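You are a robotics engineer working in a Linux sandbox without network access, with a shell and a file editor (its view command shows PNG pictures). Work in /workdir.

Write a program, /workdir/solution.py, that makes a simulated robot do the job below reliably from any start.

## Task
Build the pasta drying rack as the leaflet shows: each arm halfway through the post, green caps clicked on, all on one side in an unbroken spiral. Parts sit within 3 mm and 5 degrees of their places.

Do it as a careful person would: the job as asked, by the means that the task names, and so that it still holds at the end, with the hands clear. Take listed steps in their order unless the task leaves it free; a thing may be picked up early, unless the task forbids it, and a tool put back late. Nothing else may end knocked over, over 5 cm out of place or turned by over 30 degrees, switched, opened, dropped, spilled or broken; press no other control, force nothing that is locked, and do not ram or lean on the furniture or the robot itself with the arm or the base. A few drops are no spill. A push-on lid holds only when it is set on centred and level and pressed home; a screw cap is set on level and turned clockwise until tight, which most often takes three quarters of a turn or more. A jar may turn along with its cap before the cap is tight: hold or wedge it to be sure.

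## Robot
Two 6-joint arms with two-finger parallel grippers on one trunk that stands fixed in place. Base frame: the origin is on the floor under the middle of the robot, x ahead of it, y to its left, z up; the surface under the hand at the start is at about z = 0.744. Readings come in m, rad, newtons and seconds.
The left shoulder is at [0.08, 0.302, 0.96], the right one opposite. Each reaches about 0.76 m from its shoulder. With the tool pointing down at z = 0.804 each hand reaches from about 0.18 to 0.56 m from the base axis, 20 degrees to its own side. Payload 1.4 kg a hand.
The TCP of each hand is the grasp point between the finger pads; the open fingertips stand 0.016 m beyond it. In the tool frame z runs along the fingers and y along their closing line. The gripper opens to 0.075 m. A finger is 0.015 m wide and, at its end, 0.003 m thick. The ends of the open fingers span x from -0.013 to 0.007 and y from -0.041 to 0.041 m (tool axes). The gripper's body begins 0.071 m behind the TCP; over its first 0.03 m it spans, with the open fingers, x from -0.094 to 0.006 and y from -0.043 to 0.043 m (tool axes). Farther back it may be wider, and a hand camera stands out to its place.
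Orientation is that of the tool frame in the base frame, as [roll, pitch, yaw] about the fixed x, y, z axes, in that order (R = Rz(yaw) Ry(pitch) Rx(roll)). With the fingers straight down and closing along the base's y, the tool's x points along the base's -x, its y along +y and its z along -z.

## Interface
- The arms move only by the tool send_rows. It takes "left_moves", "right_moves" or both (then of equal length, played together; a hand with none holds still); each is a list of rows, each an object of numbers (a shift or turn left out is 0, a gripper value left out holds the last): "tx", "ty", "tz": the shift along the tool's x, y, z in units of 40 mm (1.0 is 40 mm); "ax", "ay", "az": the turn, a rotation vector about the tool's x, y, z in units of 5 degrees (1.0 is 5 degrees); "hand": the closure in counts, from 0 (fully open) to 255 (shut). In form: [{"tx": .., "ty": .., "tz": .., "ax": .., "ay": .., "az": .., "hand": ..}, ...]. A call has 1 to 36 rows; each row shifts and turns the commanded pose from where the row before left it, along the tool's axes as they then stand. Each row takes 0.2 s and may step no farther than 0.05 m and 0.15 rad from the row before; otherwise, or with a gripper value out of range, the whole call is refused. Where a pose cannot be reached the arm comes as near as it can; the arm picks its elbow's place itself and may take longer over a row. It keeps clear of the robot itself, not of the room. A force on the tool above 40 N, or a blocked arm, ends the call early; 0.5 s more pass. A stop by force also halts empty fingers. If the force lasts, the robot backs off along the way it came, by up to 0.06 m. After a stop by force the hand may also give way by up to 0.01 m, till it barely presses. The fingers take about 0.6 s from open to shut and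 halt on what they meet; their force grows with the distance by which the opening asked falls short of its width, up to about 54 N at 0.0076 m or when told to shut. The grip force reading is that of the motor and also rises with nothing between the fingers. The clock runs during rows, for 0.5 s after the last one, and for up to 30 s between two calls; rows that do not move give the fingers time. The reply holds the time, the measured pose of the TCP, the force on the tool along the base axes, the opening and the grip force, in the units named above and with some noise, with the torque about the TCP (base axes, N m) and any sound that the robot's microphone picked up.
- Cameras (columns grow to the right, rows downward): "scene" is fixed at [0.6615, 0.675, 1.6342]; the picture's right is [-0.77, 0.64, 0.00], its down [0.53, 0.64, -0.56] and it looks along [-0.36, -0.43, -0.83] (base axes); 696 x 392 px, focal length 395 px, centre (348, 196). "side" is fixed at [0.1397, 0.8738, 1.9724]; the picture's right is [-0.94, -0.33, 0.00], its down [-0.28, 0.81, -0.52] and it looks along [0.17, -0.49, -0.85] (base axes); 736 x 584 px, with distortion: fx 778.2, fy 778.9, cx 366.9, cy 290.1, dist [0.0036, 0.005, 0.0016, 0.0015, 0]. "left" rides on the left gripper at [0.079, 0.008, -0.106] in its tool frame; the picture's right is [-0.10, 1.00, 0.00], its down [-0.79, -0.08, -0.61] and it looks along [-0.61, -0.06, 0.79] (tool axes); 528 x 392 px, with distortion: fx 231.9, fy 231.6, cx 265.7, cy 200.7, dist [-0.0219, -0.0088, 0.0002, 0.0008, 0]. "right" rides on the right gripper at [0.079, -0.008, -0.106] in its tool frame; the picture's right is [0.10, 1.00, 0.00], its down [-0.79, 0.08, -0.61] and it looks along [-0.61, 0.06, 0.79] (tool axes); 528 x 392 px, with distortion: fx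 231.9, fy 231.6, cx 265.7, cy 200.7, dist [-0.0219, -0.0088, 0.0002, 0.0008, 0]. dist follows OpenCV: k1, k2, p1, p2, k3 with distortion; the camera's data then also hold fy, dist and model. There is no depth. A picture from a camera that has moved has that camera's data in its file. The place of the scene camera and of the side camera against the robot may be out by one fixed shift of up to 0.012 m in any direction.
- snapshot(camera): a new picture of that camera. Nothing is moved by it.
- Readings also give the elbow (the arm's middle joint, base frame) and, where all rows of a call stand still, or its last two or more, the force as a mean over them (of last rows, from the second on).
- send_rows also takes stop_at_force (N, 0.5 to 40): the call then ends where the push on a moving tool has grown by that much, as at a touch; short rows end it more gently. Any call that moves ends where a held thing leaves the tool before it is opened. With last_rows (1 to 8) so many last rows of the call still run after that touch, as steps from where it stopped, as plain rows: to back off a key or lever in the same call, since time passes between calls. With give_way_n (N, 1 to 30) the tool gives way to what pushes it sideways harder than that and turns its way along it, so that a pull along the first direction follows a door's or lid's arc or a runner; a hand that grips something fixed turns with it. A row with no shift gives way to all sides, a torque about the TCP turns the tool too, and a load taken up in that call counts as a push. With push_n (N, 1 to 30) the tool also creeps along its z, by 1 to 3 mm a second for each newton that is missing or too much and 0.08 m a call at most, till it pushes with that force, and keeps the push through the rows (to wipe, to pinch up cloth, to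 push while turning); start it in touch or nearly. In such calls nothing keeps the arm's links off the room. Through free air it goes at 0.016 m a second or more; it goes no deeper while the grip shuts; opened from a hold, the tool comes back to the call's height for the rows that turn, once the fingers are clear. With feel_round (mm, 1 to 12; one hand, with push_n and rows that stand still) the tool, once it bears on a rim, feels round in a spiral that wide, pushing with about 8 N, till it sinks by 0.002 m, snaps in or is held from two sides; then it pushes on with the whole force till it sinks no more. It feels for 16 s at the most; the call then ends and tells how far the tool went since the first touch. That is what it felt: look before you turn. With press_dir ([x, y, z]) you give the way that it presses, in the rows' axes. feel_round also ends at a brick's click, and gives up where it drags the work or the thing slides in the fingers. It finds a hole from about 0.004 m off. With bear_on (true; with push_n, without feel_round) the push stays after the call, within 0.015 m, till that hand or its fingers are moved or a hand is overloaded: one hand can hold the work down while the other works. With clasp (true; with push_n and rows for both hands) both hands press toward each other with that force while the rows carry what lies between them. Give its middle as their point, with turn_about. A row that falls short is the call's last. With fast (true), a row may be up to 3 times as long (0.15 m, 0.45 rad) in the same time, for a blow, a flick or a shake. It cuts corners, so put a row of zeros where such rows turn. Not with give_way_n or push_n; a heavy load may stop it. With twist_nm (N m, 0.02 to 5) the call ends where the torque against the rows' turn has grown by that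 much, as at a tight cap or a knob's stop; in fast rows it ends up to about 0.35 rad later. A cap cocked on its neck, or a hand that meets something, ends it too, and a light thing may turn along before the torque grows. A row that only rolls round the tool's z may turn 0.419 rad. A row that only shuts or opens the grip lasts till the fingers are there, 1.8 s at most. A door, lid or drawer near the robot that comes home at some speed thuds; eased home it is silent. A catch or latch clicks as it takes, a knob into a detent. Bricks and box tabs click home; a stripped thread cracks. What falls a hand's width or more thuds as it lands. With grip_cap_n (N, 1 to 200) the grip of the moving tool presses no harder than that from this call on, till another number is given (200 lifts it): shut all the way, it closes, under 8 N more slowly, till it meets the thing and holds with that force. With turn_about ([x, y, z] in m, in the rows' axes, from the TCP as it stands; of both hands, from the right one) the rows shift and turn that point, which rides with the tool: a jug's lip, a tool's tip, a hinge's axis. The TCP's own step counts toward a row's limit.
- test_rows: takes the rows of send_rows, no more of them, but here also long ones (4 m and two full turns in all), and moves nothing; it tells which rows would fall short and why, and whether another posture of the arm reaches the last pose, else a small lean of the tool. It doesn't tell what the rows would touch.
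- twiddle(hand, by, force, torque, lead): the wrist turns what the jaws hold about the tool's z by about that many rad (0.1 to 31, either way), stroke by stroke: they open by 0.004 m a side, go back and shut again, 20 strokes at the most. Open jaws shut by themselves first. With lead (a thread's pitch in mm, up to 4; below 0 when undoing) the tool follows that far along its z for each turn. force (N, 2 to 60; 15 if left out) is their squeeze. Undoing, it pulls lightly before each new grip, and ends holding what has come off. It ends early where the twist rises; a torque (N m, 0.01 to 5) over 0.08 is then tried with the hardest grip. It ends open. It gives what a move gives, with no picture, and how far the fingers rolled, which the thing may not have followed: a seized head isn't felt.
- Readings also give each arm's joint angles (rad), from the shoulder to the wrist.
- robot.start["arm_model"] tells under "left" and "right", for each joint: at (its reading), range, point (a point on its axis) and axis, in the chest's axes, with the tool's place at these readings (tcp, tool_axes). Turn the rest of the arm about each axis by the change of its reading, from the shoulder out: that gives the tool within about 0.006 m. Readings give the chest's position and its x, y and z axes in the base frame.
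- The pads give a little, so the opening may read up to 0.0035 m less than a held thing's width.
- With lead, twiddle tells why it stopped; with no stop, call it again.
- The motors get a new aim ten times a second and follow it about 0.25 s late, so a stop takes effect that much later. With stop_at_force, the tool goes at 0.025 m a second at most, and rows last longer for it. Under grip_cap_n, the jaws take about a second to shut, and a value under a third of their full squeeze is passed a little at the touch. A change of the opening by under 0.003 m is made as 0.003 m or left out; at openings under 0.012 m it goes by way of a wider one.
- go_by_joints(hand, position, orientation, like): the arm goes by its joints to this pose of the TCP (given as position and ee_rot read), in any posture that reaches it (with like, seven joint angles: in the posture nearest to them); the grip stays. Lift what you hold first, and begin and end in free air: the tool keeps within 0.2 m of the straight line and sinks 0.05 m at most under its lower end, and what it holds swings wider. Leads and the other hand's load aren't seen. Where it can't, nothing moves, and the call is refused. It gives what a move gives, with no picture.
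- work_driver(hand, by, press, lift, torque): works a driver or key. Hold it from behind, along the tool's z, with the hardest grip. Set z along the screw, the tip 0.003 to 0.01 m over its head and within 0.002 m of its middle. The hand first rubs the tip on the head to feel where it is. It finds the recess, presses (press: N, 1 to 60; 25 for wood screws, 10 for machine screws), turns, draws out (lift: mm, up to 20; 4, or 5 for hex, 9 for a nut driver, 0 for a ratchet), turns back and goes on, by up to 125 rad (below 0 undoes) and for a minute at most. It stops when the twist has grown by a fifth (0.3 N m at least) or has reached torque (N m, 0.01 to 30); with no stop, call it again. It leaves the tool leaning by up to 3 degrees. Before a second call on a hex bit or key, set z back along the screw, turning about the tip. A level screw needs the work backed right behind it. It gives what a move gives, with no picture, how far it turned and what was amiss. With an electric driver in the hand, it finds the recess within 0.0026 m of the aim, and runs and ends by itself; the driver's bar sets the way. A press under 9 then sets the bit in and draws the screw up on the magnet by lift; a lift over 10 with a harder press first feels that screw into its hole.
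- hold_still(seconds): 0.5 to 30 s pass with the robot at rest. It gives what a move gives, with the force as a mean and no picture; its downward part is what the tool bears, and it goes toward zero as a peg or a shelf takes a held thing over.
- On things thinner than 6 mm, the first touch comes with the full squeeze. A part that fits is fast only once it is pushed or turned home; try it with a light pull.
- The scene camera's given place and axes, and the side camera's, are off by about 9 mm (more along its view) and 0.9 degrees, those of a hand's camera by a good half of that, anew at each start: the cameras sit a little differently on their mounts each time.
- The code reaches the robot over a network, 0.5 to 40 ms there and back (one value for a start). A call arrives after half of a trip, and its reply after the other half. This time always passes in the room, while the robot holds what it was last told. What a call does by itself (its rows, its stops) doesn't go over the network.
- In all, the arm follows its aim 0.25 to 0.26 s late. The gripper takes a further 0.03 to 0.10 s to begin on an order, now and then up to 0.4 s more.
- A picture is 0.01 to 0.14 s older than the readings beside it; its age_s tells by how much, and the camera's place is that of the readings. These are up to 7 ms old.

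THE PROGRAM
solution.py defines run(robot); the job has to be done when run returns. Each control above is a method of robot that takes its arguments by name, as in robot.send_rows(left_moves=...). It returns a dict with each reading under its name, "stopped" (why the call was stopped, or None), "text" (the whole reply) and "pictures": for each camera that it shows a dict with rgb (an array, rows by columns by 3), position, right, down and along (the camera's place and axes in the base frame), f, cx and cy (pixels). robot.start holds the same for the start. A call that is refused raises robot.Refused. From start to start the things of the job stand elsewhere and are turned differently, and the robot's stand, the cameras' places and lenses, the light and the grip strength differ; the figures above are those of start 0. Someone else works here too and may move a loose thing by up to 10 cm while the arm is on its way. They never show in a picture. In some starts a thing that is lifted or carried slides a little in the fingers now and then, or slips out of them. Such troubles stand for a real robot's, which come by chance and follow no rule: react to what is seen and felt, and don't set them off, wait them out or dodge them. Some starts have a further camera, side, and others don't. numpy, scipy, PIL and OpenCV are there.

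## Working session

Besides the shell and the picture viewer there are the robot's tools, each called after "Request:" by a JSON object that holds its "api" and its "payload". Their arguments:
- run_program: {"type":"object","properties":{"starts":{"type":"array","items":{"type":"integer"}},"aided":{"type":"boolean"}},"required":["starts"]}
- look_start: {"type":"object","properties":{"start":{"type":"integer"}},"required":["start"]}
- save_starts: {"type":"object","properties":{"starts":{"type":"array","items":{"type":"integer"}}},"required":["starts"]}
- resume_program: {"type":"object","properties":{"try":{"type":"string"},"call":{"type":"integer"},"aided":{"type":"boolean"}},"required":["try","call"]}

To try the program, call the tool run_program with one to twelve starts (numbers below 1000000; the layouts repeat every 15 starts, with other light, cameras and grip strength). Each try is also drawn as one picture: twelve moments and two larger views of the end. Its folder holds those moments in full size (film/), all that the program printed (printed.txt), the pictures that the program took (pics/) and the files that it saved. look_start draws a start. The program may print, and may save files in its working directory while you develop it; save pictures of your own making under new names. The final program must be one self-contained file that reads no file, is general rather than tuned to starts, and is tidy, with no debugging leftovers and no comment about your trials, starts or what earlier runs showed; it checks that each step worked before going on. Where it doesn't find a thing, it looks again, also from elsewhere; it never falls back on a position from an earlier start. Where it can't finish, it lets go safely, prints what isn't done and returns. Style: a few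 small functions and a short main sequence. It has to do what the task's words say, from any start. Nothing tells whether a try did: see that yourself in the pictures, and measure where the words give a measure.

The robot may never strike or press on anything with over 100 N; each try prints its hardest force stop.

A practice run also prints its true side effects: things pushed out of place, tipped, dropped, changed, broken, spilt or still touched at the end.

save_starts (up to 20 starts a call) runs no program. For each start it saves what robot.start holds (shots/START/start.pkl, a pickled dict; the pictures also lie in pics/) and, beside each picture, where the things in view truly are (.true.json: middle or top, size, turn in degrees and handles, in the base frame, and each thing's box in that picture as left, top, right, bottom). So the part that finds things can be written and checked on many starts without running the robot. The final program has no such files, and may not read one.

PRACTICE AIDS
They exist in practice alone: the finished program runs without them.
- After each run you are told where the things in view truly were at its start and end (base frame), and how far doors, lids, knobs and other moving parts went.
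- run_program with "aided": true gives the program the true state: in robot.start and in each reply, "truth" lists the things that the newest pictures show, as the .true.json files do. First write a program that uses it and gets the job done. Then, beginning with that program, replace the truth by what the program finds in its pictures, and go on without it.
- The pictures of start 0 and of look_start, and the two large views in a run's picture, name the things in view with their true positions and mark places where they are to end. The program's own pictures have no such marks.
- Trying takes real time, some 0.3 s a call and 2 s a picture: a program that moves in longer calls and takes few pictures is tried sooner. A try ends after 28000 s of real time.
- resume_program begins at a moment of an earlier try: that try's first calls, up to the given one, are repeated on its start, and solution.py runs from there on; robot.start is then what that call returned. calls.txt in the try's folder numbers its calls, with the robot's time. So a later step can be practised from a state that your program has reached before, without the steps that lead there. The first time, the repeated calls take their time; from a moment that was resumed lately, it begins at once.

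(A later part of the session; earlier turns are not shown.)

```bash
cd /workdir && cat src/e_find.py src/f_plan.py src/g_rig.py
```

```text
# ---------------------------------------------------------------- finding things on the table

CELL = 0.005
GRID = np.dstack(np.meshgrid(np.arange(0, 1, CELL), np.arange(-0.8, 0.85, CELL), indexing="ij"))
NOWHERE = pose([-50, 0, 0])


def distance_to(mask):
    return cv2.distanceTransform(np.uint8(~mask), cv2.DIST_L2, 5) * CELL


def grown(mask, metres):
    return distance_to(mask) <= metres


def cells(points):
    index = np.rint((points[..., :2] - GRID[0, 0]) / CELL).astype(int)
    return tuple(np.clip(index, 0, np.array(GRID.shape[:2]) - 1).T)


def footprint(bodies, corner=GRID[0, 0], size=GRID.shape[:2]):
    """The cells that these bodies cover, seen from above."""
    mask = np.zeros(size, np.uint8)
    for shape, T in bodies:
        for solid in shape.solids:
            points = (apply(T, solid.corners)[:, :2] - corner)[:, ::-1] / CELL
            cv2.fillConvexPoly(mask, cv2.convexHull(np.int32(np.rint(points * 8))), 1, shift=3)
    return mask > 0


def hull(mask):
    return cv2.fillConvexPoly(np.uint8(mask), cv2.convexHull(cv2.findNonZero(np.uint8(mask))), 1) > 0 if mask.any() else mask


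def from_above(world, picture, height):
    """The picture's materials laid onto a level plane over the table, and the cells that it shows."""
    points = np.c_[GRID.reshape(-1, 2), np.full(GRID.size // 2, world["table"][2, 3] + height)]
    camera = world[picture.camera]
    pixels = picture.project(apply(inv(camera), points))
    seen = picture.holds(pixels) & (unit(camera[:3, 3] - points)[:, 2] > 0.5)
    seen[seen] = ~world.hidden(camera[:3, 3], points[seen])
    seen = seen.reshape(GRID.shape[:2])
    return sample(picture.material, pixels.reshape(GRID.shape)) * seen[..., None], seen


def likely_spots(view, bodies, material, turns):
    """The places where the footprint of these bodies shows in its material, with bare table round it."""
    materials, seen = view
    materials = materials * grown(hull(~grown(materials[..., BLUE] < 0.7, 0.011)), 0.03)[..., None]
    half = int(max(norm(apply(T, shape.points)[:, :2], axis=1).max() for shape, T in bodies) / CELL) + 9
    scores = []
    for turn in turns:
        inner = footprint([(shape, pose(turn=turn * Z) @ T) for shape, T in bodies], -half * CELL, (2 * half + 1,) * 2)
        band = grown(inner, 0.036) & ~grown(inner, 0.016)
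        filled, bare = (cv2.filter2D(materials[..., kind] + np.float32(unseen) * ~seen, -1, mask / mask.sum(),
                                     borderType=cv2.BORDER_CONSTANT)
                        for kind, unseen, mask in ((material, 0.3, inner), (BLUE, 0.4, band)))
        scores.append((filled + 0.6 * bare) * (filled > 0.6) * (bare > 0.3))
    turn, score, spots = np.argmax(scores, axis=0), np.max(scores, axis=0), []
    while score.max() > 0 and len(spots) < 2:
        cell = np.unravel_index(score.argmax(), score.shape)
        spots.append(pose([*GRID[cell], 0], turns[turn[cell]] * Z))
        score[norm(GRID - GRID[cell], axis=2) < 0.04] = 0
    return spots


def find(world, picture, name, stances, turns):
    """Looks all over a picture for a thing that rests on the table in one of these stances."""
    cleared = world.copy()
    cleared.put(name, "table", NOWHERE @ stances[0])
    bodies, parts = [(shape, inv(cleared["table"] @ NOWHERE) @ T) for shape, T in cleared.bodies(name).values()], world.parts(name)
    view = from_above(cleared, picture, np.mean([apply(T, shape.centre)[2] for shape, T in bodies]))
    best, best_share, taken = None, 0.7, footprint(cleared.bodies("table").values())
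    for spot, stance in itertools.product(likely_spots(view, bodies, world.frames[parts[0]].shape.material, turns), stances):
        trial = cleared.copy()
        trial.put(name, "table", spot @ stance)
        trial.loosen(name, spread((12, 12, 0), 4 * Z), about=spot)
        shares = fit(trial, picture, parts)
        share = np.mean([shares.get(part, 0) * min(1, 1.25 * in_view(trial, picture, part)) for part in parts])
        LOG('   find', name, spot[:2, 3], round(share, 2))  # DEV
        if share > best_share and taken[footprint(trial.bodies(name).values())].mean() < 0.25:
            best, best_share = trial, share
    if best:
        settled = world.copy()
        settled.put(name, "table", best.frames[name].local)
        settled.loosen(name, spread((100, 100, 0), 30 * Z * (len(turns) > 1)), about=pose(best[name][:3, 3]))
        as_seen = settled[picture.camera] @ inv(best[picture.camera]) @ best[name]
        settled.constrain(name, picture.camera, as_seen, spread(8, 4), as_seen)
        if max(fit(settled, picture, parts, breadths=(0.5, 0.2)).values(), default=0) > 0.6:
            world.become(settled)
            return True
    return False


def in_view(world, picture, name):
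    """The share of a thing's outline that lies in the picture and is not covered by other things."""
    camera, others = world[picture.camera], world.copy()
    others.put(name, None, NOWHERE)
    points = apply(world[name], world.frames[name].shape.outline(apply(inv(world[name]), camera[:3, 3]))[::4, 0])
    return np.mean(picture.holds(picture.project(apply(inv(camera), points))) & ~others.hidden(camera[:3, 3], points))


class Terrain:
    """Where the table is bare, and how high unknown things may stand where it is not."""

    def __init__(self):
        self.bare = np.zeros(GRID.shape[:2], bool)
        self.inland = self.height = np.zeros(GRID.shape[:2])

    def add(self, world, picture):
        blue = from_above(world, picture, 0)[0][..., BLUE] > 0.5
        self.bare |= grown(~grown(~blue, 0.006), 0.006)
        self.bare |= grown(footprint(world.bodies("table").values()), 0.015)
        _, patches, stats, _ = cv2.connectedComponentsWithStats(np.uint8(self.bare))
        table = hull(patches == 1 + stats[1:, cv2.CC_STAT_AREA].argmax())
        self.inland = distance_to(~table)
        depth = distance_to(self.bare | ~np.maximum.accumulate(table, axis=0))
        self.height = cv2.dilate(np.clip(3 * (depth - 0.011), 0, 0.27), np.ones((7, 7)))
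# ---------------------------------------------------------------- keeping clear

LEVERS = np.array([0.55, 0.55, 0.45, 0.3, 0.25, 0.2])
ROOMY = 0.04


def leeway(q):
    """The angle that the tightest joint has left to its limit."""
    return min((q - JOINT_MIN).min(), (JOINT_MAX - q).min())


def span(a, b):
    """Roughly how far hand and load travel between two sets of joint angles."""
    return norm((a - b) * LEVERS, axis=-1)


class Group:
    """Bodies that are tested for their distance from others together."""

    def __init__(self, bodies):
        self.bodies = [(shape, inv(T), apply(T, shape.centre)) for shape, T in bodies]
        self.points = [apply(T, shape.points) for shape, T in bodies]
        self.centres = np.array([centre for _, _, centre in self.bodies]).reshape(-1, 3)
        self.radii = np.array([shape.radius for shape, _ in bodies])

    def gap(self, other, limit):
        near = norm(self.centres[:, None] - other.centres, axis=2) < self.radii[:, None] + other.radii + limit
        for first, second, pairs in ((self, other, near), (other, self, near.T)):
            for i in np.flatnonzero(pairs.any(1)):
                shape, to_body, _ = first.bodies[i]
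                points = apply(to_body, np.vstack(list(itertools.compress(second.points, pairs[i]))))
                limit = min(solid.distance(points, limit) for solid in shape.solids)
        return limit


class Space:
    """The room that one arm has, with what it holds, among everything else."""

    def __init__(self, limb, terrain, width=None, without=(), world=None, reserved=()):
        world = (world or limb.world).copy()
        open_fingers(world, limb.hand, limb.width if width is None else width)
        bodies = {name: body for name, body in world.bodies().items() if name not in without}
        riders = [name for name in bodies if world.rides_on(name, limb.hand)]
        own, scene = world.bodies(limb.hand + " foot"), list(world.bodies("table")) + world.parts()
        self.limb, self.ground = limb, terrain.height + world["table"][2, 3]
        self.riders = [(bodies[name][0], inv(world[limb.hand]) @ bodies[name][1]) for name in riders]
        self.things = Group([body for name, body in bodies.items() if name in scene and name not in own])
        self.robot = Group([body for name, body in bodies.items() if name not in scene and name not in own] + list(reserved))

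    def swept(self, *poses):
        """The bodies of hand and forearm at these tool poses."""
        chains = [self.limb.poses(self.limb.angles(T)) for T in poses]
        return [body for *links, tool in chains
                for body in [(shape, tool @ T) for shape, T in self.riders] + list(zip(LINKS, links))[2:4]]

    def clearance(self, q):
        """The least distance between the arm at these joint angles and anything else."""
        if leeway(q) < 0:
            return leeway(q) - ROOMY
        *links, tool = self.limb.poses(q)
        hand, links = [(shape, tool @ T) for shape, T in self.riders], list(zip(LINKS, links))
        arm = Group(hand + links[2:4])
        points = np.vstack(arm.points)
        gap = arm.gap(self.things, (points[:, 2] - self.ground[cells(points)]).min(initial=ROOMY))
        gap = arm.gap(self.robot, gap + 0.015) - 0.015
        return Group(hand).gap(Group(links[:2]), gap + 0.015) - 0.015

    def merit(self, *poses):
        """How well the arm can take these tool poses; above 0 if it can without touching anything."""
        angles = [self.limb.angles(T) for T in poses]
        slack = 0.15 * min(map(leeway, angles))
        return slack - ROOMY if slack < 0 else min(slack, *map(self.clearance, angles))

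    def route(self, goal):
        """Joint angles to pass on a clear way to the goal, found by growing trees from both ends."""
        ends = np.array([self.limb.q, goal])
        least = np.array([self.clearance(q) for q in ends]) - 0.002

        def reach(a, b):
            share, last = 0.0, a
            while True:
                q = a + (b - a) * share
                gap = self.clearance(q)
                if gap < min(0.02, *(least + 0.1 * span(q, ends))):
                    return last
                if share == 1:
                    return b
                share, last = min(1, share + max(0.8 * gap, 0.006) / max(span(a, b), 1e-6)), q

        trees, random = [[[ends[0]]], [[ends[1]]]], np.random.default_rng(0)
        for turn in range(400):
            target = ends[1] if turn == 0 else np.clip(random.normal(ends[turn % 2], 0.5), JOINT_MIN, JOINT_MAX)
            for tree in trees[::-1 if turn % 2 else 1]:
                branch = min(tree, key=lambda path: span(path[-1], target))
                target = reach(branch[-1], target)
                tree.append(branch + [target])
            if trees[0][-1][-1] is trees[1][-1][-1]:
                return shortened(trees[0][-1] + trees[1][-1][::-1], reach)
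        raise Setback(f"the {self.limb.hand} arm finds no clear way")


def shortened(path, reach):
    """Cuts the corners of a path wherever the way is clear."""
    for _ in range(2):
        rest = [a + (b - a) * share for a, b in zip(path, path[1:]) for share in (0.33, 0.67, 1) if span(a, b) > 0]
        path = path[:1]
        while rest:
            far = next(i for i in reversed(range(len(rest))) if i == 0 or reach(path[-1], rest[i]) is rest[i])
            path, rest = path + [rest[far]], rest[far + 1:]
        path.reverse()
    return path
# ---------------------------------------------------------------- moving and looking

ARMS, CAPS = [f"arm {k}" for k in range(6)], [f"cap {k}" for k in range(6)]
LYING = pose(turn=np.pi / 2 * Y)


def row(A, B):
    step = offset(A, B) / np.repeat([0.04, 5 * DEG], 3)
    return dict(zip(("tx", "ty", "tz", "ax", "ay", "az"), step.tolist()))


def paced(hand, path, speed):
    """Joint angles, one set for each row, along a finely divided path; it starts and ends gently."""
    tools = [link_poses(FOOT[hand], q)[-1] for q in path]
    steps = np.array([norm(offset(A, B).reshape(2, 3), axis=1) for A, B in zip(tools, tools[1:])])
    done = np.r_[0, np.cumsum((steps / [0.2 * speed, 0.62 * speed]).max(1) + 1e-6)]
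    index = np.arange(1, int(done[-1] + min(done[-1], 2)) + 2)
    share = np.cumsum(np.minimum(np.minimum(index, index[::-1]), 3))
    return np.array([np.interp(done[-1] * share / share[-1], done, angles) for angles in np.transpose(path)]).T


class Rig:
    """The robot, together with what it knows of itself and of the things on the table."""

    def __init__(self, robot):
        self.robot, self.reply, self.world, self.terrain = robot, robot.start, World(), Terrain()
        self.casts, self.limbs = {}, {}
        for camera, data in robot.start["pictures"].items():
            self.casts[camera], given = colour_cast(data), Picture(camera, data).given_pose
            if camera in HANDS:
                self.limbs[camera] = Limb(self.world, camera, tool_reading(robot.start, camera), given)
            else:
                self.world.put(camera + " camera", None, given, spread(10, 0.7))
        self.world.put("trunk", None, pose(), shape=TRUNK)
        self.world.put("table", None, pose(0.742 * Z), spread(8 * Z, 0))
        for name, shape in {"base": BASE, "post": POST, "post rest": POST_REST, "arm rest": ARM_REST,
                            **dict.fromkeys(CAPS, CAP)}.items():
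            self.world.put(name, "table", NOWHERE, shape=shape)
        for i, name in enumerate(ARMS):
            place = pose(np.array([4, 45 * (2.5 - i), 20]) * MM) @ LYING
            self.world.put(name, "arm rest", place, spread((0.3, 0.5, 2), (0.3, 0.1, 0)), ARM)

    def take_in(self, reply):
        self.reply = reply
        for hand, limb in self.limbs.items():
            limb.width = reply[hand + "_grip_width"]
            limb.follow(tool_reading(reply, hand))

    def send(self, hand, rows, **options):
        """Plays rows; tells whether they ran to their end."""
        self.take_in(self.robot.send_rows(**{hand + "_moves": rows}, **options))
        complete = not self.reply["stopped"] and "out of reach" not in self.reply["text"]
        if not complete or "push_n" in options:
            self.limbs[hand].aim, self.limbs[hand].aim_known = tool_reading(self.reply, hand), False
        return complete

    def drive(self, hand, aims, **options):
        """Sends the motors through these sets of angles."""
        limb = self.limbs[hand]
        for first in range(0, len(aims), 36):
            tools = [limb.aim] + [link_poses(FOOT[hand], q)[-1] for q in aims[first:first + 36]]
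            limb.aim = tools[-1]
            if not self.send(hand, list(map(row, tools, tools[1:])), **options):
                raise Setback(f"the {hand} arm was stopped on its way")

    def follow(self, hand, path, **options):
        """Drives along a path of joint angles, leading each joint by what its friction holds it back."""
        limb = self.limbs[hand]
        lead, aims = joints(FOOT[hand], limb.aim) - limb.q, []
        for before, q in zip([limb.q, *path], path):
            lead = np.clip(lead + 4 * (q - before), -STICTION, STICTION)
            aims.append(q + lead)
        self.drive(hand, aims, **options)

    def space(self, hand, **options):
        return Space(self.limbs[hand], self.terrain, **options)

    def travel(self, hand, T):
        """Brings the tool to a pose by a way that keeps clear of everything."""
        limb = self.limbs[hand]
        if not limb.aim_known:
            limb.aim, limb.aim_known = tool_reading(self.reply, hand), True
            self.take_in(self.robot.go_by_joints(hand=hand, position=list(self.reply[hand + "_position"]),
                                                 orientation=list(self.reply[hand + "_ee_rot"])))
        route = self.space(hand).route(limb.angles(T))
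        self.follow(hand, np.vstack([paced(hand, np.linspace(a, b, 20), 0.21) for a, b in zip(route, route[1:])]))

    def glide(self, hand, *poses, speed=0.08, **options):
        """Moves the tool through these poses on straight lines."""
        limb, poses = self.limbs[hand], [self.world[hand], *poses]
        path = [limb.angles(between(A, B, share)) for A, B in zip(poses, poses[1:]) for share in np.linspace(0, 1, 12)]
        if min(map(leeway, path)) < -0.03:
            raise Setback(f"the {hand} arm cannot reach that far")
        self.follow(hand, paced(hand, np.array(path) + limb.q - path[0], speed), **options)

    def settle(self, hand, T, point=None, tolerance=0.4 * MM):
        """Nudges the tool until a point that it carries is where it would be with the tool at T."""
        limb = self.limbs[hand]
        point = np.zeros(3) if point is None else apply(inv(T), point)
        for _ in range(7):
            error = norm(apply(self.world[hand], point) - apply(T, point))
            LOG('   settle', hand, round(error / MM, 2))  # DEV
            miss = limb.angles(T) - limb.angles(self.world[hand])
            if error < tolerance and np.abs(miss).max() < 0.5 * DEG:
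                break
            if span(miss, 0) > 0.012:
                self.glide(hand, T, speed=0.05)
                continue
            lead, way = joints(FOOT[hand], limb.aim) - limb.q, np.clip(miss / (0.06 * DEG), -1, 1)
            lead = np.where(lead * way > 0.7 * STICTION * way**2, lead * (0.7 + 0.3 * abs(way)), 0.7 * STICTION * way)
            self.drive(hand, [limb.q + miss + lead] * 2)

    def grip(self, hand, width):
        """Opens or shuts the fingers; gives the opening that they come to."""
        closure = {"hand": float(np.clip(255 * (1 - width / 0.075), 0, 255))}
        self.send(hand, [closure, closure])
        return self.limbs[hand].width

    def picture(self, camera):
        picture = Picture(camera, self.robot.snapshot(camera=camera)["pictures"][camera], self.casts[camera])
        if camera in HANDS:
            self.limbs[camera].follow(picture.given_pose @ inv(self.limbs[camera].mount))
        return picture

    def see(self, camera, names=None):
        """Takes a picture and fits things to it; gives those that are where they were expected."""
        shares = fit(self.world, self.picture(camera), names or self.world.parts())
        return {name for name, share in shares.items() if share >= 0.5}

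    def look_from(self, hand, name, points, distances=(0.18, 0.23, 0.3), earlier=(), reserved=()):
        """Takes a hand's camera where it sees these points of a rod, across the rod and the earlier views."""
        points, axis = apply(self.world[name], points), self.world[name][:3, 2]
        limb, space, target = self.limbs[hand], self.space(hand, reserved=reserved), points.mean(0)
        others = self.world.copy()
        others.put(hand + " foot", None, NOWHERE)
        others.frames[name].shape = None
        views = []
        for distance, yaw, pitch, aside in itertools.product(distances, range(-140, 141, 20), (0, 20, 40, 58, 74), (-25, 0, 25)):
            gaze = tool_pose(target, yaw * DEG, pitch * DEG) @ pose(-distance * Z)
            T = gaze @ pose(turn=aside * DEG * X) @ pose(turn=16 * DEG * Y) @ pose(-limb.mount[:3, 3])
            q = limb.angles(T)
            if leeway(q) > 0.08:
                rays = np.array([gaze[:3, 3], *earlier]) - target
                knowledge = sum((np.eye(3) - np.outer(unit(ray), unit(ray))) / (ray @ ray) for ray in rays)
                doubt = np.sqrt(np.trace(inv(knowledge + 1e3 * np.outer(axis, axis) + 8 * np.eye(3))))
                views.append((doubt + 0.05 * span(q, limb.q) + 0.0004 * abs(aside) + 0.05 * (gaze[:3, 2] @ axis) ** 2, gaze[:3, 3], T))
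        for _, eye, T in sorted(views, key=lambda view: view[0]):
            if not others.hidden(eye, points).any() and space.merit(T) > 0.012:
                self.travel(hand, T)
                return eye
        raise Setback(f"the {hand} camera finds no view")
```

```bash
cd /workdir && cat src/h_survey.py src/i_handling.py src/j_steps.py src/k_main.py src/z_dev.py
```

```text
# ---------------------------------------------------------------- the survey

def end_for_end(stances):
    return [pose(turn=turn * Z) @ stance for stance in stances for turn in (0, np.pi)]


def lying_post(height, rolls):
    return end_for_end([pose(height * MM * Z) @ LYING @ pose((TENON_LENGTH - POST_TOP) / 2 * MM * Z, roll * DEG * Z)
                        for roll in rolls])


HALF_TURN = np.arange(0, 180, 4) * DEG
AS_LAID_OUT = {"arm rest": (end_for_end([pose()]), HALF_TURN),
               "base": ([pose(BASE_THICK * MM * Z)], HALF_TURN[:23]),
               "post": (lying_post(33, (0, 90)), HALF_TURN),
               **dict.fromkeys(CAPS, ([pose(CAP_HALF * MM * Z)], [0]))}
SIDE = {LEFT: 1, RIGHT: -1}
LOOKOUTS = [(0, 0.27, 1.08, 72), (-25, 0.4, 1.1, 60), (10, 0.42, 1.08, 62), (-40, 0.3, 1.04, 80),
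            (30, 0.28, 1.04, 80), (-10, 0.48, 1.02, 66)]


def lookout(hand, outward, reach, height, pitch):
    """A tool pose high over the table, turned outward from straight ahead."""
    yaw = SIDE[hand] * outward * DEG
    return tool_pose(FOOT[hand][:3, 3] * [1, 1, 0] + [reach * np.cos(yaw), reach * np.sin(yaw), height], yaw, pitch * DEG)


def park(rig, hand):
    rig.travel(hand, lookout(hand, 20, 0.23, 1.06, 76))


def missing(world, names):
    return [name for name in names if world[name][0, 3] < -1]


def study(rig, picture, wanted):
    """Sets a picture's camera by the things already known, then looks in it for the missing ones."""
    world = rig.world
    shares = fit(world, picture, world.parts())
    camera_set = max(shares.values(), default=0) >= 0.5
    for name in wanted:
        parts, steep = world.parts(name), unit(world[picture.camera][:3, 3] - world[name][:3, 3])[2] > 0.6
        if camera_set and steep and np.mean([shares.get(part, 1) for part in parts]) < 0.4 and in_view(world, picture, parts[0]) > 0.7:
            LOG('   forget', name)  # DEV
            world.put(name, "table", NOWHERE)
    for name in missing(world, wanted):
        if name not in CAPS or name == missing(world, CAPS)[0]:
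            camera_set |= find(world, picture, name, *wanted[name])
    if camera_set:
        rig.terrain.add(world, picture)


def survey(rig, wanted, least_views=0):
    """Looks from more and more places until the wanted things are found."""
    for hand in HANDS:
        park(rig, hand)
    for camera in sorted(rig.casts, key=lambda camera: (camera in HANDS, camera)):
        study(rig, rig.picture(camera), wanted)
    for count, (place, hand) in enumerate(itertools.product(LOOKOUTS, HANDS)):
        if count >= least_views and not missing(rig.world, wanted):
            return
        if rig.space(hand).merit(lookout(hand, *place)) > 0.01:
            rig.travel(hand, lookout(hand, *place))
            study(rig, rig.picture(hand), wanted)
    if missing(rig.world, wanted):
        raise Setback("not found: " + ", ".join(missing(rig.world, wanted)))
# ---------------------------------------------------------------- taking and letting go

PINCH = np.array([-0.002, 0, 0.007])


def backed(T, distance):
    return T @ pose(-distance * Z)


def raised(T, height):
    return pose(height * Z) @ T


def best_of(options, merit, what, enough=0.02):
    """The option with the most merit beyond its cost; options come as (cost, option)."""
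    best, best_value = None, -np.inf
    for cost, option in sorted(options, key=lambda pair: pair[0]):
        if enough - cost <= best_value:
            break
        value = min(merit(option), enough)
        if value > 0 and value - cost > best_value:
            best, best_value = option, value - cost
            note = round(value / MM), round(cost / MM)  # DEV
    if best is None:
        raise Setback("no way to " + what)
    LOG('  best', what, note)  # DEV
    return best


def rod_grasp(along, pitch, roll=0.0, pinch=PINCH):
    """A tool pose, in a rod's frame, that pinches it so far along it, leaning toward its far end."""
    return pose(along * MM * Z, roll * DEG * Z) @ pose(turn=pitch * DEG * Y) @ pose(-pinch)


def from_the_top(T):
    """The roll, in degrees, with which a grasp comes down on a rod that has this pose."""
    return heading(-T[2, :2]) / DEG


def holding(world, hand, name, grasp):
    """The world as it would be with this thing in the hand."""
    world = world.copy()
    world.put(name, hand, inv(grasp))
    return world


def reach_for(rig, hand, name, grasp, opening, doubt):
    """Brings the open fingers round a thing, looking on the way whether it is still in its place."""
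    world = rig.world
    rig.grip(hand, opening)
    rig.travel(hand, backed(world[name] @ grasp, 0.05))
    for distance in (0.025, 0):
        world.loosen(name, doubt, about=pose(world[name][:3, 3]))
        if name not in rig.see(hand):
            raise Setback(name + " is not where it was")
        rig.glide(hand, backed(world[name] @ grasp, distance), speed=0.05)
    rig.settle(hand, world[name] @ grasp, tolerance=0.8 * MM)


def shut_on(rig, hand, name, thickness):
    if not -4 < rig.grip(hand, 0) / MM - thickness < 2:
        raise Setback(f"the {hand} fingers did not get hold of {name}")


def centre_in_fingers(world, hand, name):
    """Takes in that the pads hold a round thing squarely and midway between them."""
    held = inv(world[hand]) @ world[name]
    axis = held[:3, 2]
    pinched = held[:3, 3] + axis * ((PINCH - held[:3, 3]) @ axis)
    squared = pose(pinched * [1, 0, 1], np.cross(axis, unit(axis * [1, 0, 1]))) @ pose(-pinched)
    world.constrain(name, hand, world[hand] @ squared @ held, spread((99, 0.3, 99), (0.3, 99, 0.3)) * np.r_[1, 1, 1, 1, 1, 300],
                    world[hand] @ pose(pinched, np.arctan2(axis[0], axis[2]) * Y))


def pick(rig, hand, name, grasp, thickness, opening):
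    """Takes a thing off the table or its rest."""
    world = rig.world
    reach_for(rig, hand, name, grasp, opening, spread((1, 1, 0), 0.3 * Z * (name not in CAPS)))
    shut_on(rig, hand, name, thickness)
    world.attach(name, hand)
    world.loosen(name, spread((0.7, 2, 0.7), (2, 1, 2)), about=world[hand] @ pose(PINCH))
    centre_in_fingers(world, hand, name)
    rig.glide(hand, raised(world[hand], 0.05))


def let_go(rig, hand, opening):
    rig.grip(hand, opening)
    rig.glide(hand, backed(rig.world[hand], 0.05))


def tool_for(world, hand, name, wanted):
    """The tool pose that gives the thing in the hand the wanted pose."""
    return wanted @ inv(world[name]) @ world[hand]


def line_up(rig, hand, name, target, relative, point):
    """Brings the thing in the hand to a pose against the target, true at the given point of the thing."""
    wanted = rig.world[target] @ relative
    rig.settle(hand, tool_for(rig.world, hand, name, wanted), apply(wanted, point))
# ---------------------------------------------------------------- the post

POST_OPENING, POST_PINCH = 0.068, np.array([-0.004, 0, -0.001])
TENON_TIP = -TENON_LENGTH * MM * Z


def over_socket(quarter, gap):
    return pose((TENON_LENGTH + gap) * MM * Z, quarter * np.pi / 2 * Z)


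def seating_merit(rig, world, quarter):
    space = rig.space(LEFT, world=world, without=["post"], width=POST_OPENING)
    over, home = (tool_for(world, LEFT, "post", world["base"] @ over_socket(quarter, gap)) for gap in (25, -TENON_LENGTH))
    return space.merit(over, home, backed(home, 0.05))


def take_post(rig):
    world, space = rig.world, rig.space(LEFT, width=POST_OPENING)

    def merit(grasp):
        T, later = world["post"] @ grasp, holding(world, LEFT, "post", grasp)
        return min(space.merit(raised(T, 0.008), backed(T, 0.05), raised(T, 0.05)),
                   max(seating_merit(rig, later, quarter) for quarter in range(4)))

    grasps = [(abs(along - 140) * 1e-4 + abs(pitch - 95) * 1e-4, rod_grasp(along, pitch, from_the_top(world["post"]), POST_PINCH))
              for along in (130, 145, 160) for pitch in range(55, 106, 5)]
    pick(rig, LEFT, "post", best_of(grasps, merit, "take the post", 0.014), 2 * POST_RADIUS, POST_OPENING)


def seat_post(rig):
    world = rig.world
    quarter = best_of([(0, quarter) for quarter in range(4)], functools.partial(seating_merit, rig, world), "seat the post", 1)
    rig.travel(LEFT, tool_for(world, LEFT, "post", world["base"] @ over_socket(quarter, 25)))
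    world.loosen("post", spread((3, 0, 3), (0, 2, 0)), about=world[LEFT])
    home = tool_for(world, LEFT, "post", world["base"] @ over_socket(quarter, -TENON_LENGTH))
    eyes, way = [], rig.space(LEFT).swept(home, backed(home, 0.05))
    for gap in (10, 6, 3):
        eyes.append(rig.look_from(RIGHT, "post", [TENON_TIP], earlier=eyes[-1:], reserved=way))
        if rig.see(RIGHT, ["base", "post"]) != {"base", "post"}:
            raise Setback("post and base are not where they should be")
        line_up(rig, LEFT, "post", "base", over_socket(quarter, gap), TENON_TIP)
    CHECKPOINT(rig, 'post_lined')  # DEV
    rig.send(LEFT, [{}] * 3, push_n=28, feel_round=3, press_dir=(-world[LEFT][2, :3]).tolist())
    world.loosen("post", spread((1, 1, 8), 1))
    world.loosen("base", spread((2, 2, 0), 1 * Z))
    rig.see(RIGHT, ["base", "post"])
    miss = offset(world["base"] @ over_socket(quarter, -TENON_LENGTH), world["post"])
    LOG('post miss', miss / spread(1, 1))  # DEV
    if norm(miss[:3]) > 2.5 * MM:
        raise Setback("the post did not go home")
    world.put("post", "base", over_socket(quarter, -TENON_LENGTH), spread(0.3, 0.7))
    let_go(rig, LEFT, POST_OPENING)
    find_rack(rig, RIGHT, 3)


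def find_rack(rig, camera, moved):
    """Looks where the rack stands after it may have been moved by some mm."""
    rig.world.loosen("base", spread((moved, moved, 0), 0.5 * moved * Z))
    if "post" not in rig.see(camera):
        raise Setback("the rack is not where it was")


# ---------------------------------------------------------------- sliding and turning the rack

RACK_RADIUS = np.sqrt(2) * BASE_HALF * MM
HANDY_SPOT, FOR_ARMS, FOR_CAP = np.array([0.46, 0.02]), 72 * DEG, 98 * DEG


def work_spot(rig):
    """The place between the arms where the rack has most room to turn."""
    world = rig.world
    others = [body for name, body in world.bodies("table").items() if name not in CAPS + ["base", "post"]]
    room = distance_to(footprint(others) | (rig.terrain.height > 0.03)) - RACK_RADIUS
    cost = norm(GRID - HANDY_SPOT, axis=2) + 0.2 * norm(GRID - world["base"][:2, 3], axis=2)
    cost += 8 * np.maximum(0.008 - room, 0) + 8 * np.maximum(0.105 - rig.terrain.inland, 0)
    LOG('spot', GRID.reshape(-1, 2)[cost.argmin()], room.flat[cost.argmin()], rig.terrain.inland.flat[cost.argmin()])  # DEV
    return GRID.reshape(-1, 2)[cost.argmin()]


def hole(k):
    """The pose that arm k is to have in the post's frame."""
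    return pose(HOLE_HEIGHTS[k] * MM * Z, HOLE_TURNS[k] * Z) @ LYING


def rack_path(post, spot, turn):
    """Poses of the post on its way to the spot, where it then turns."""
    shift = np.r_[spot - post[:2, 3], 0]
    shift *= norm(shift) > 0.012
    path = [pose(shift * share) @ post for share in np.linspace(0, 1, int(norm(shift) / 0.02) + 2)]
    return path + [pose(path[-1][:3, 3], turn * share * Z) @ pose(-post[:3, 3]) @ post
                   for share in np.linspace(0, 1, int(abs(turn) / (6 * DEG)) + 2)[1:]]


def present(rig, spot, k, direction):
    """Slides and turns the rack, by its post, until hole k runs from the right arm's side to the left's."""
    world = rig.world
    for _ in range(8):
        turn = wrap(direction - heading((world["post"] @ hole(k))[:3, 2]))
        LOG('present', spot - world["post"][:2, 3], turn / DEG)  # DEV
        if abs(turn) < 6 * DEG and norm(spot - world["post"][:2, 3]) < 0.02:
            return
        park(rig, RIGHT)
        path, space = rack_path(world["post"], spot, turn), rig.space(LEFT, width=POST_OPENING)
        free = rig.space(LEFT, width=POST_OPENING, without=world.parts("base"))

        def stroke(grasp):
            return list(itertools.takewhile(lambda T: free.merit(T, backed(T, 0.05)) > 0.01, (T @ grasp for T in path)))

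        def merit(grasp):
            T = path[0] @ grasp
            return space.merit(T, backed(T, 0.025), backed(T, 0.05)) > 0.008 and (len(stroke(grasp)) - 2) / (len(path) - 2)

        grasps = [(along * 2e-4 + pitch * 1e-3, rod_grasp(along, 90 + pitch, roll, POST_PINCH))
                  for along, pitch in ((110, 20), (140, 0), (225, 35), (245, 25), (262, 45)) for roll in range(0, 360, 10)]
        grasp = best_of(grasps, merit, "move the rack", 1)
        reach_for(rig, LEFT, "post", grasp, POST_OPENING, spread(0.2, 0.1))
        shut_on(rig, LEFT, "post", 2 * POST_RADIUS)
        before = world[LEFT]
        rig.glide(LEFT, *(T @ inv(path[0] @ grasp) @ before for T in stroke(grasp)[1:]), speed=0.09)
        moved = inv(world["table"]) @ world[LEFT] @ inv(before) @ world["base"]
        world.put("base", "table", pose([*moved[:2, 3], BASE_THICK * MM], heading(moved[:3, 0]) * Z))
        let_go(rig, LEFT, POST_OPENING)
        rig.look_from(RIGHT, "post", [0.02 * Z], distances=(0.3,))
        find_rack(rig, RIGHT, 10)


# ---------------------------------------------------------------- arms and caps

ARM_OPENING, CAP_OPENING = 0.04, 0.044
TIP, CAP_SEAT, MOUTH = ARM_TIP * MM * Z, ARM_END - CAP_HALF, -CAP_HALF * MM * Z


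def before_hole(k, gap, roll):
    return hole(k) @ pose(-(ARM_TIP + POST_RADIUS + gap) * MM * Z, roll * DEG * Z)


def threading_merit(rig, world, name, k, roll):
    space = rig.space(RIGHT, world=world, without=[name, *world.bodies("left foot")], width=ARM_OPENING)
    poses = [tool_for(world, RIGHT, name, world["post"] @ before_hole(k, gap, roll)) for gap in (25, -90, -ARM_TIP - POST_RADIUS)]
    return space.merit(*poses, backed(poses[-1], 0.05))


ROLLS = range(-110, 51, 10)


def take_arm(rig, k):
    world, space = rig.world, rig.space(RIGHT, width=ARM_OPENING)

    def merit(option):
        name, grasp = option
        T, later = world[name] @ grasp, holding(world, RIGHT, name, grasp)
        now = space.merit(raised(T, 0.008), backed(T, 0.05), raised(T, 0.05))
        return now > 0 and min(2 * now, max(threading_merit(rig, later, name, k, roll + from_the_top(world[name])) for roll in ROLLS))

    options = [(abs(pitch - 65) * 1e-4 + 0.001 * i, (name, rod_grasp(-100, pitch, from_the_top(world[name]))))
               for i, name in enumerate(world.parts("arm rest")) for pitch in range(45, 91, 5)]
    name, grasp = best_of(options, merit, "take an arm", 0.016)
    pick(rig, RIGHT, name, grasp, 2 * ARM_RADIUS, ARM_OPENING)
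    world.loosen("arm rest", spread((1, 1, 0), 0.3 * Z))
    return name


def thread_arm(rig, name, k):
    world = rig.world
    roll = best_of([(0, roll) for roll in ROLLS], functools.partial(threading_merit, rig, world, name, k), "thread an arm", 0.03)
    rig.travel(RIGHT, tool_for(world, RIGHT, name, world["post"] @ before_hole(k, 25, roll)))
    world.loosen(name, spread((2, 0, 2), (0, 1.5, 0)), about=world[RIGHT])
    home = tool_for(world, RIGHT, name, world["post"] @ before_hole(k, -ARM_TIP - POST_RADIUS, roll))
    eyes, way = [], rig.space(RIGHT).swept(between(world[RIGHT], home, 0.5), home, backed(home, 0.05))
    for gap in (14, 10, 8):
        eyes.append(rig.look_from(LEFT, name, [TIP, 0.8 * TIP], earlier=eyes[-1:], reserved=way))
        if not rig.see(LEFT, ["base", "post", name]) >= {"post", name}:
            raise Setback("post and arm are not where they should be")
        line_up(rig, RIGHT, name, "post", before_hole(k, gap, roll), TIP)
    CHECKPOINT(rig, f'arm{k}_lined')  # DEV
    for gap in (-12, -60, -ARM_TIP - POST_RADIUS):
        rig.glide(RIGHT, tool_for(world, RIGHT, name, world["post"] @ before_hole(k, gap, roll)), speed=0.03, stop_at_force=20)
        world.loosen(name, spread(1, 0.5), about=world[RIGHT])
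        find_rack(rig, LEFT, 2)
    world.put(name, "post", hole(k), spread((0.3, 0.3, 3), (0.7, 0.7, 0)))
    let_go(rig, RIGHT, ARM_OPENING)
    find_rack(rig, LEFT, 2)
    park(rig, LEFT)


def before_tip(gap, roll):
    return pose((ARM_TIP + CAP_HALF + gap) * MM * Z, roll * DEG * Z)


def capping_merit(rig, world, cap, arm, roll):
    space = rig.space(LEFT, world=world, without=[cap, *world.bodies("right foot")], width=CAP_OPENING)
    near, home = (tool_for(world, LEFT, cap, world[arm] @ before_tip(gap, roll)) for gap in (30, -14))
    return space.merit(near, home, backed(home, 0.05))


def take_cap(rig, arm):
    world, space = rig.world, rig.space(LEFT, width=CAP_OPENING)

    def merit(option):
        cap, grasp = option
        T, later = world[cap] @ grasp, holding(world, LEFT, cap, grasp)
        now = space.merit(raised(T, 0.008), backed(T, 0.05), raised(T, 0.05))
        return now > 0 and min(2 * now, max(capping_merit(rig, later, cap, arm, roll) for roll in range(0, 360, 15)))

    options = []
    for cap in CAPS:
        if world.frames[cap].parent == "table":
            at = world[cap][:3, 3]
            for pitch, aside in itertools.product((80, 70, 60, 50, 44, 38), (0, -25, 25, -50, 50)):
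                T = tool_pose(at + 0.001 * Z, heading(at - FOOT[LEFT][:3, 3]) + aside * DEG, pitch * DEG) @ pose(-PINCH)
                options.append((abs(pitch - 70) * 1e-4 + abs(aside) * 4e-5, (cap, inv(world[cap]) @ T)))
    cap, grasp = best_of(options, merit, "take a cap", 0.015)
    pick(rig, LEFT, cap, grasp, 2 * CAP_RADIUS, CAP_OPENING)
    return cap


def hold_arm(rig, arm):
    world, space = rig.world, rig.space(RIGHT, width=CAP_OPENING)
    top = from_the_top(world[arm])
    grasps = [(abs(roll) * 4e-5 + abs(pitch - 55) * 4e-5, rod_grasp(-CAP_SEAT, pitch, top + roll, PINCH / 2))
              for pitch in (25, 40, 55, 70, 85) for roll in range(-30, 106, 15)]
    grasp = best_of(grasps, lambda grasp: space.merit(world[arm] @ grasp, backed(world[arm] @ grasp, 0.05)), "hold an arm", 0.011)
    reach_for(rig, RIGHT, arm, grasp, CAP_OPENING, spread(0.3, 0.1))
    shut_on(rig, RIGHT, arm, 2 * CAP_RADIUS)


def press_cap(rig, cap, arm):
    world = rig.world
    roll = best_of([(0, roll) for roll in range(0, 360, 15)], functools.partial(capping_merit, rig, world, cap, arm), "put a cap on")
    rig.travel(LEFT, tool_for(world, LEFT, cap, world[arm] @ before_tip(30, roll)))
    hold_arm(rig, arm)
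    world.loosen(arm, spread(0.7, (0.4, 0.4, 0)))
    for gap in (14, 6, 3):
        if not rig.see(LEFT, [cap, *world.parts("base")]) >= {cap, arm}:
            raise Setback("cap and arm are not where they should be")
        line_up(rig, LEFT, cap, arm, before_tip(gap, roll), MOUTH)
    CHECKPOINT(rig, f'cap{arm[-1]}_lined')  # DEV
    rig.send(LEFT, [{}] * 3, push_n=28, feel_round=3, press_dir=(-world[arm][:3, 2] @ world[LEFT][:3, :3]).tolist())
    world.put(cap, arm, pose(CAP_SEAT * MM * Z), spread((0.1, 0.1, 3), 0))
    world.loosen(arm, spread((0.3, 0.3, 8), (0.5, 0.5, 0)))
    let_go(rig, LEFT, CAP_OPENING)
    let_go(rig, RIGHT, CAP_OPENING)
    find_rack(rig, LEFT, 2)
    LOG('cap', offset(world[arm], world[cap]) / spread(1, 1))  # DEV
    park(rig, RIGHT)
# ---------------------------------------------------------------- the job

def look_around(rig):
    survey(rig, AS_LAID_OUT, least_views=6)
    post = inv(rig.world["table"]) @ rig.world["post"]
    rig.world.put("post rest", "table", pose(apply(post, 0.127 * Z) * [1, 1, 0], heading(post[:3, 2]) * Z))
    park(rig, RIGHT)
    rig.spot, rig.mounted = work_spot(rig), {}


def first_turn(rig):
    if abs(wrap(FOR_ARMS - heading((rig.world["post"] @ hole(1))[:3, 2]))) > np.pi / 2:
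        rig.world.put("post", "base", rig.world.frames["post"].local @ pose(turn=np.pi * Z), spread(0.3, 0.5))
    present(rig, rig.spot, 1, FOR_ARMS)


def mount_arm(rig, k):
    rig.mounted[k] = take_arm(rig, k)
    thread_arm(rig, rig.mounted[k], k)


def mount_cap(rig, k):
    if k % 3 == 0:
        present(rig, rig.spot, k, FOR_CAP)
    press_cap(rig, take_cap(rig, rig.mounted[k]), rig.mounted[k])


STEPS = [(look_around,), (take_post,), (seat_post,), (first_turn,), *((mount_arm, k) for k in range(3)),
         *((mount_cap, k) for k in (2, 1, 0)), (lambda rig: present(rig, rig.spot, 4, FOR_ARMS),),
         *((mount_arm, k) for k in range(3, 6)), *((mount_cap, k) for k in (5, 4, 3))]


def run(robot):
    rig = Rig(robot)
    for step, *args in STEPS:
        step(rig, *args)
import sys; sys.path.insert(0, '/workdir/dev')
import harness; harness.install(globals())
```

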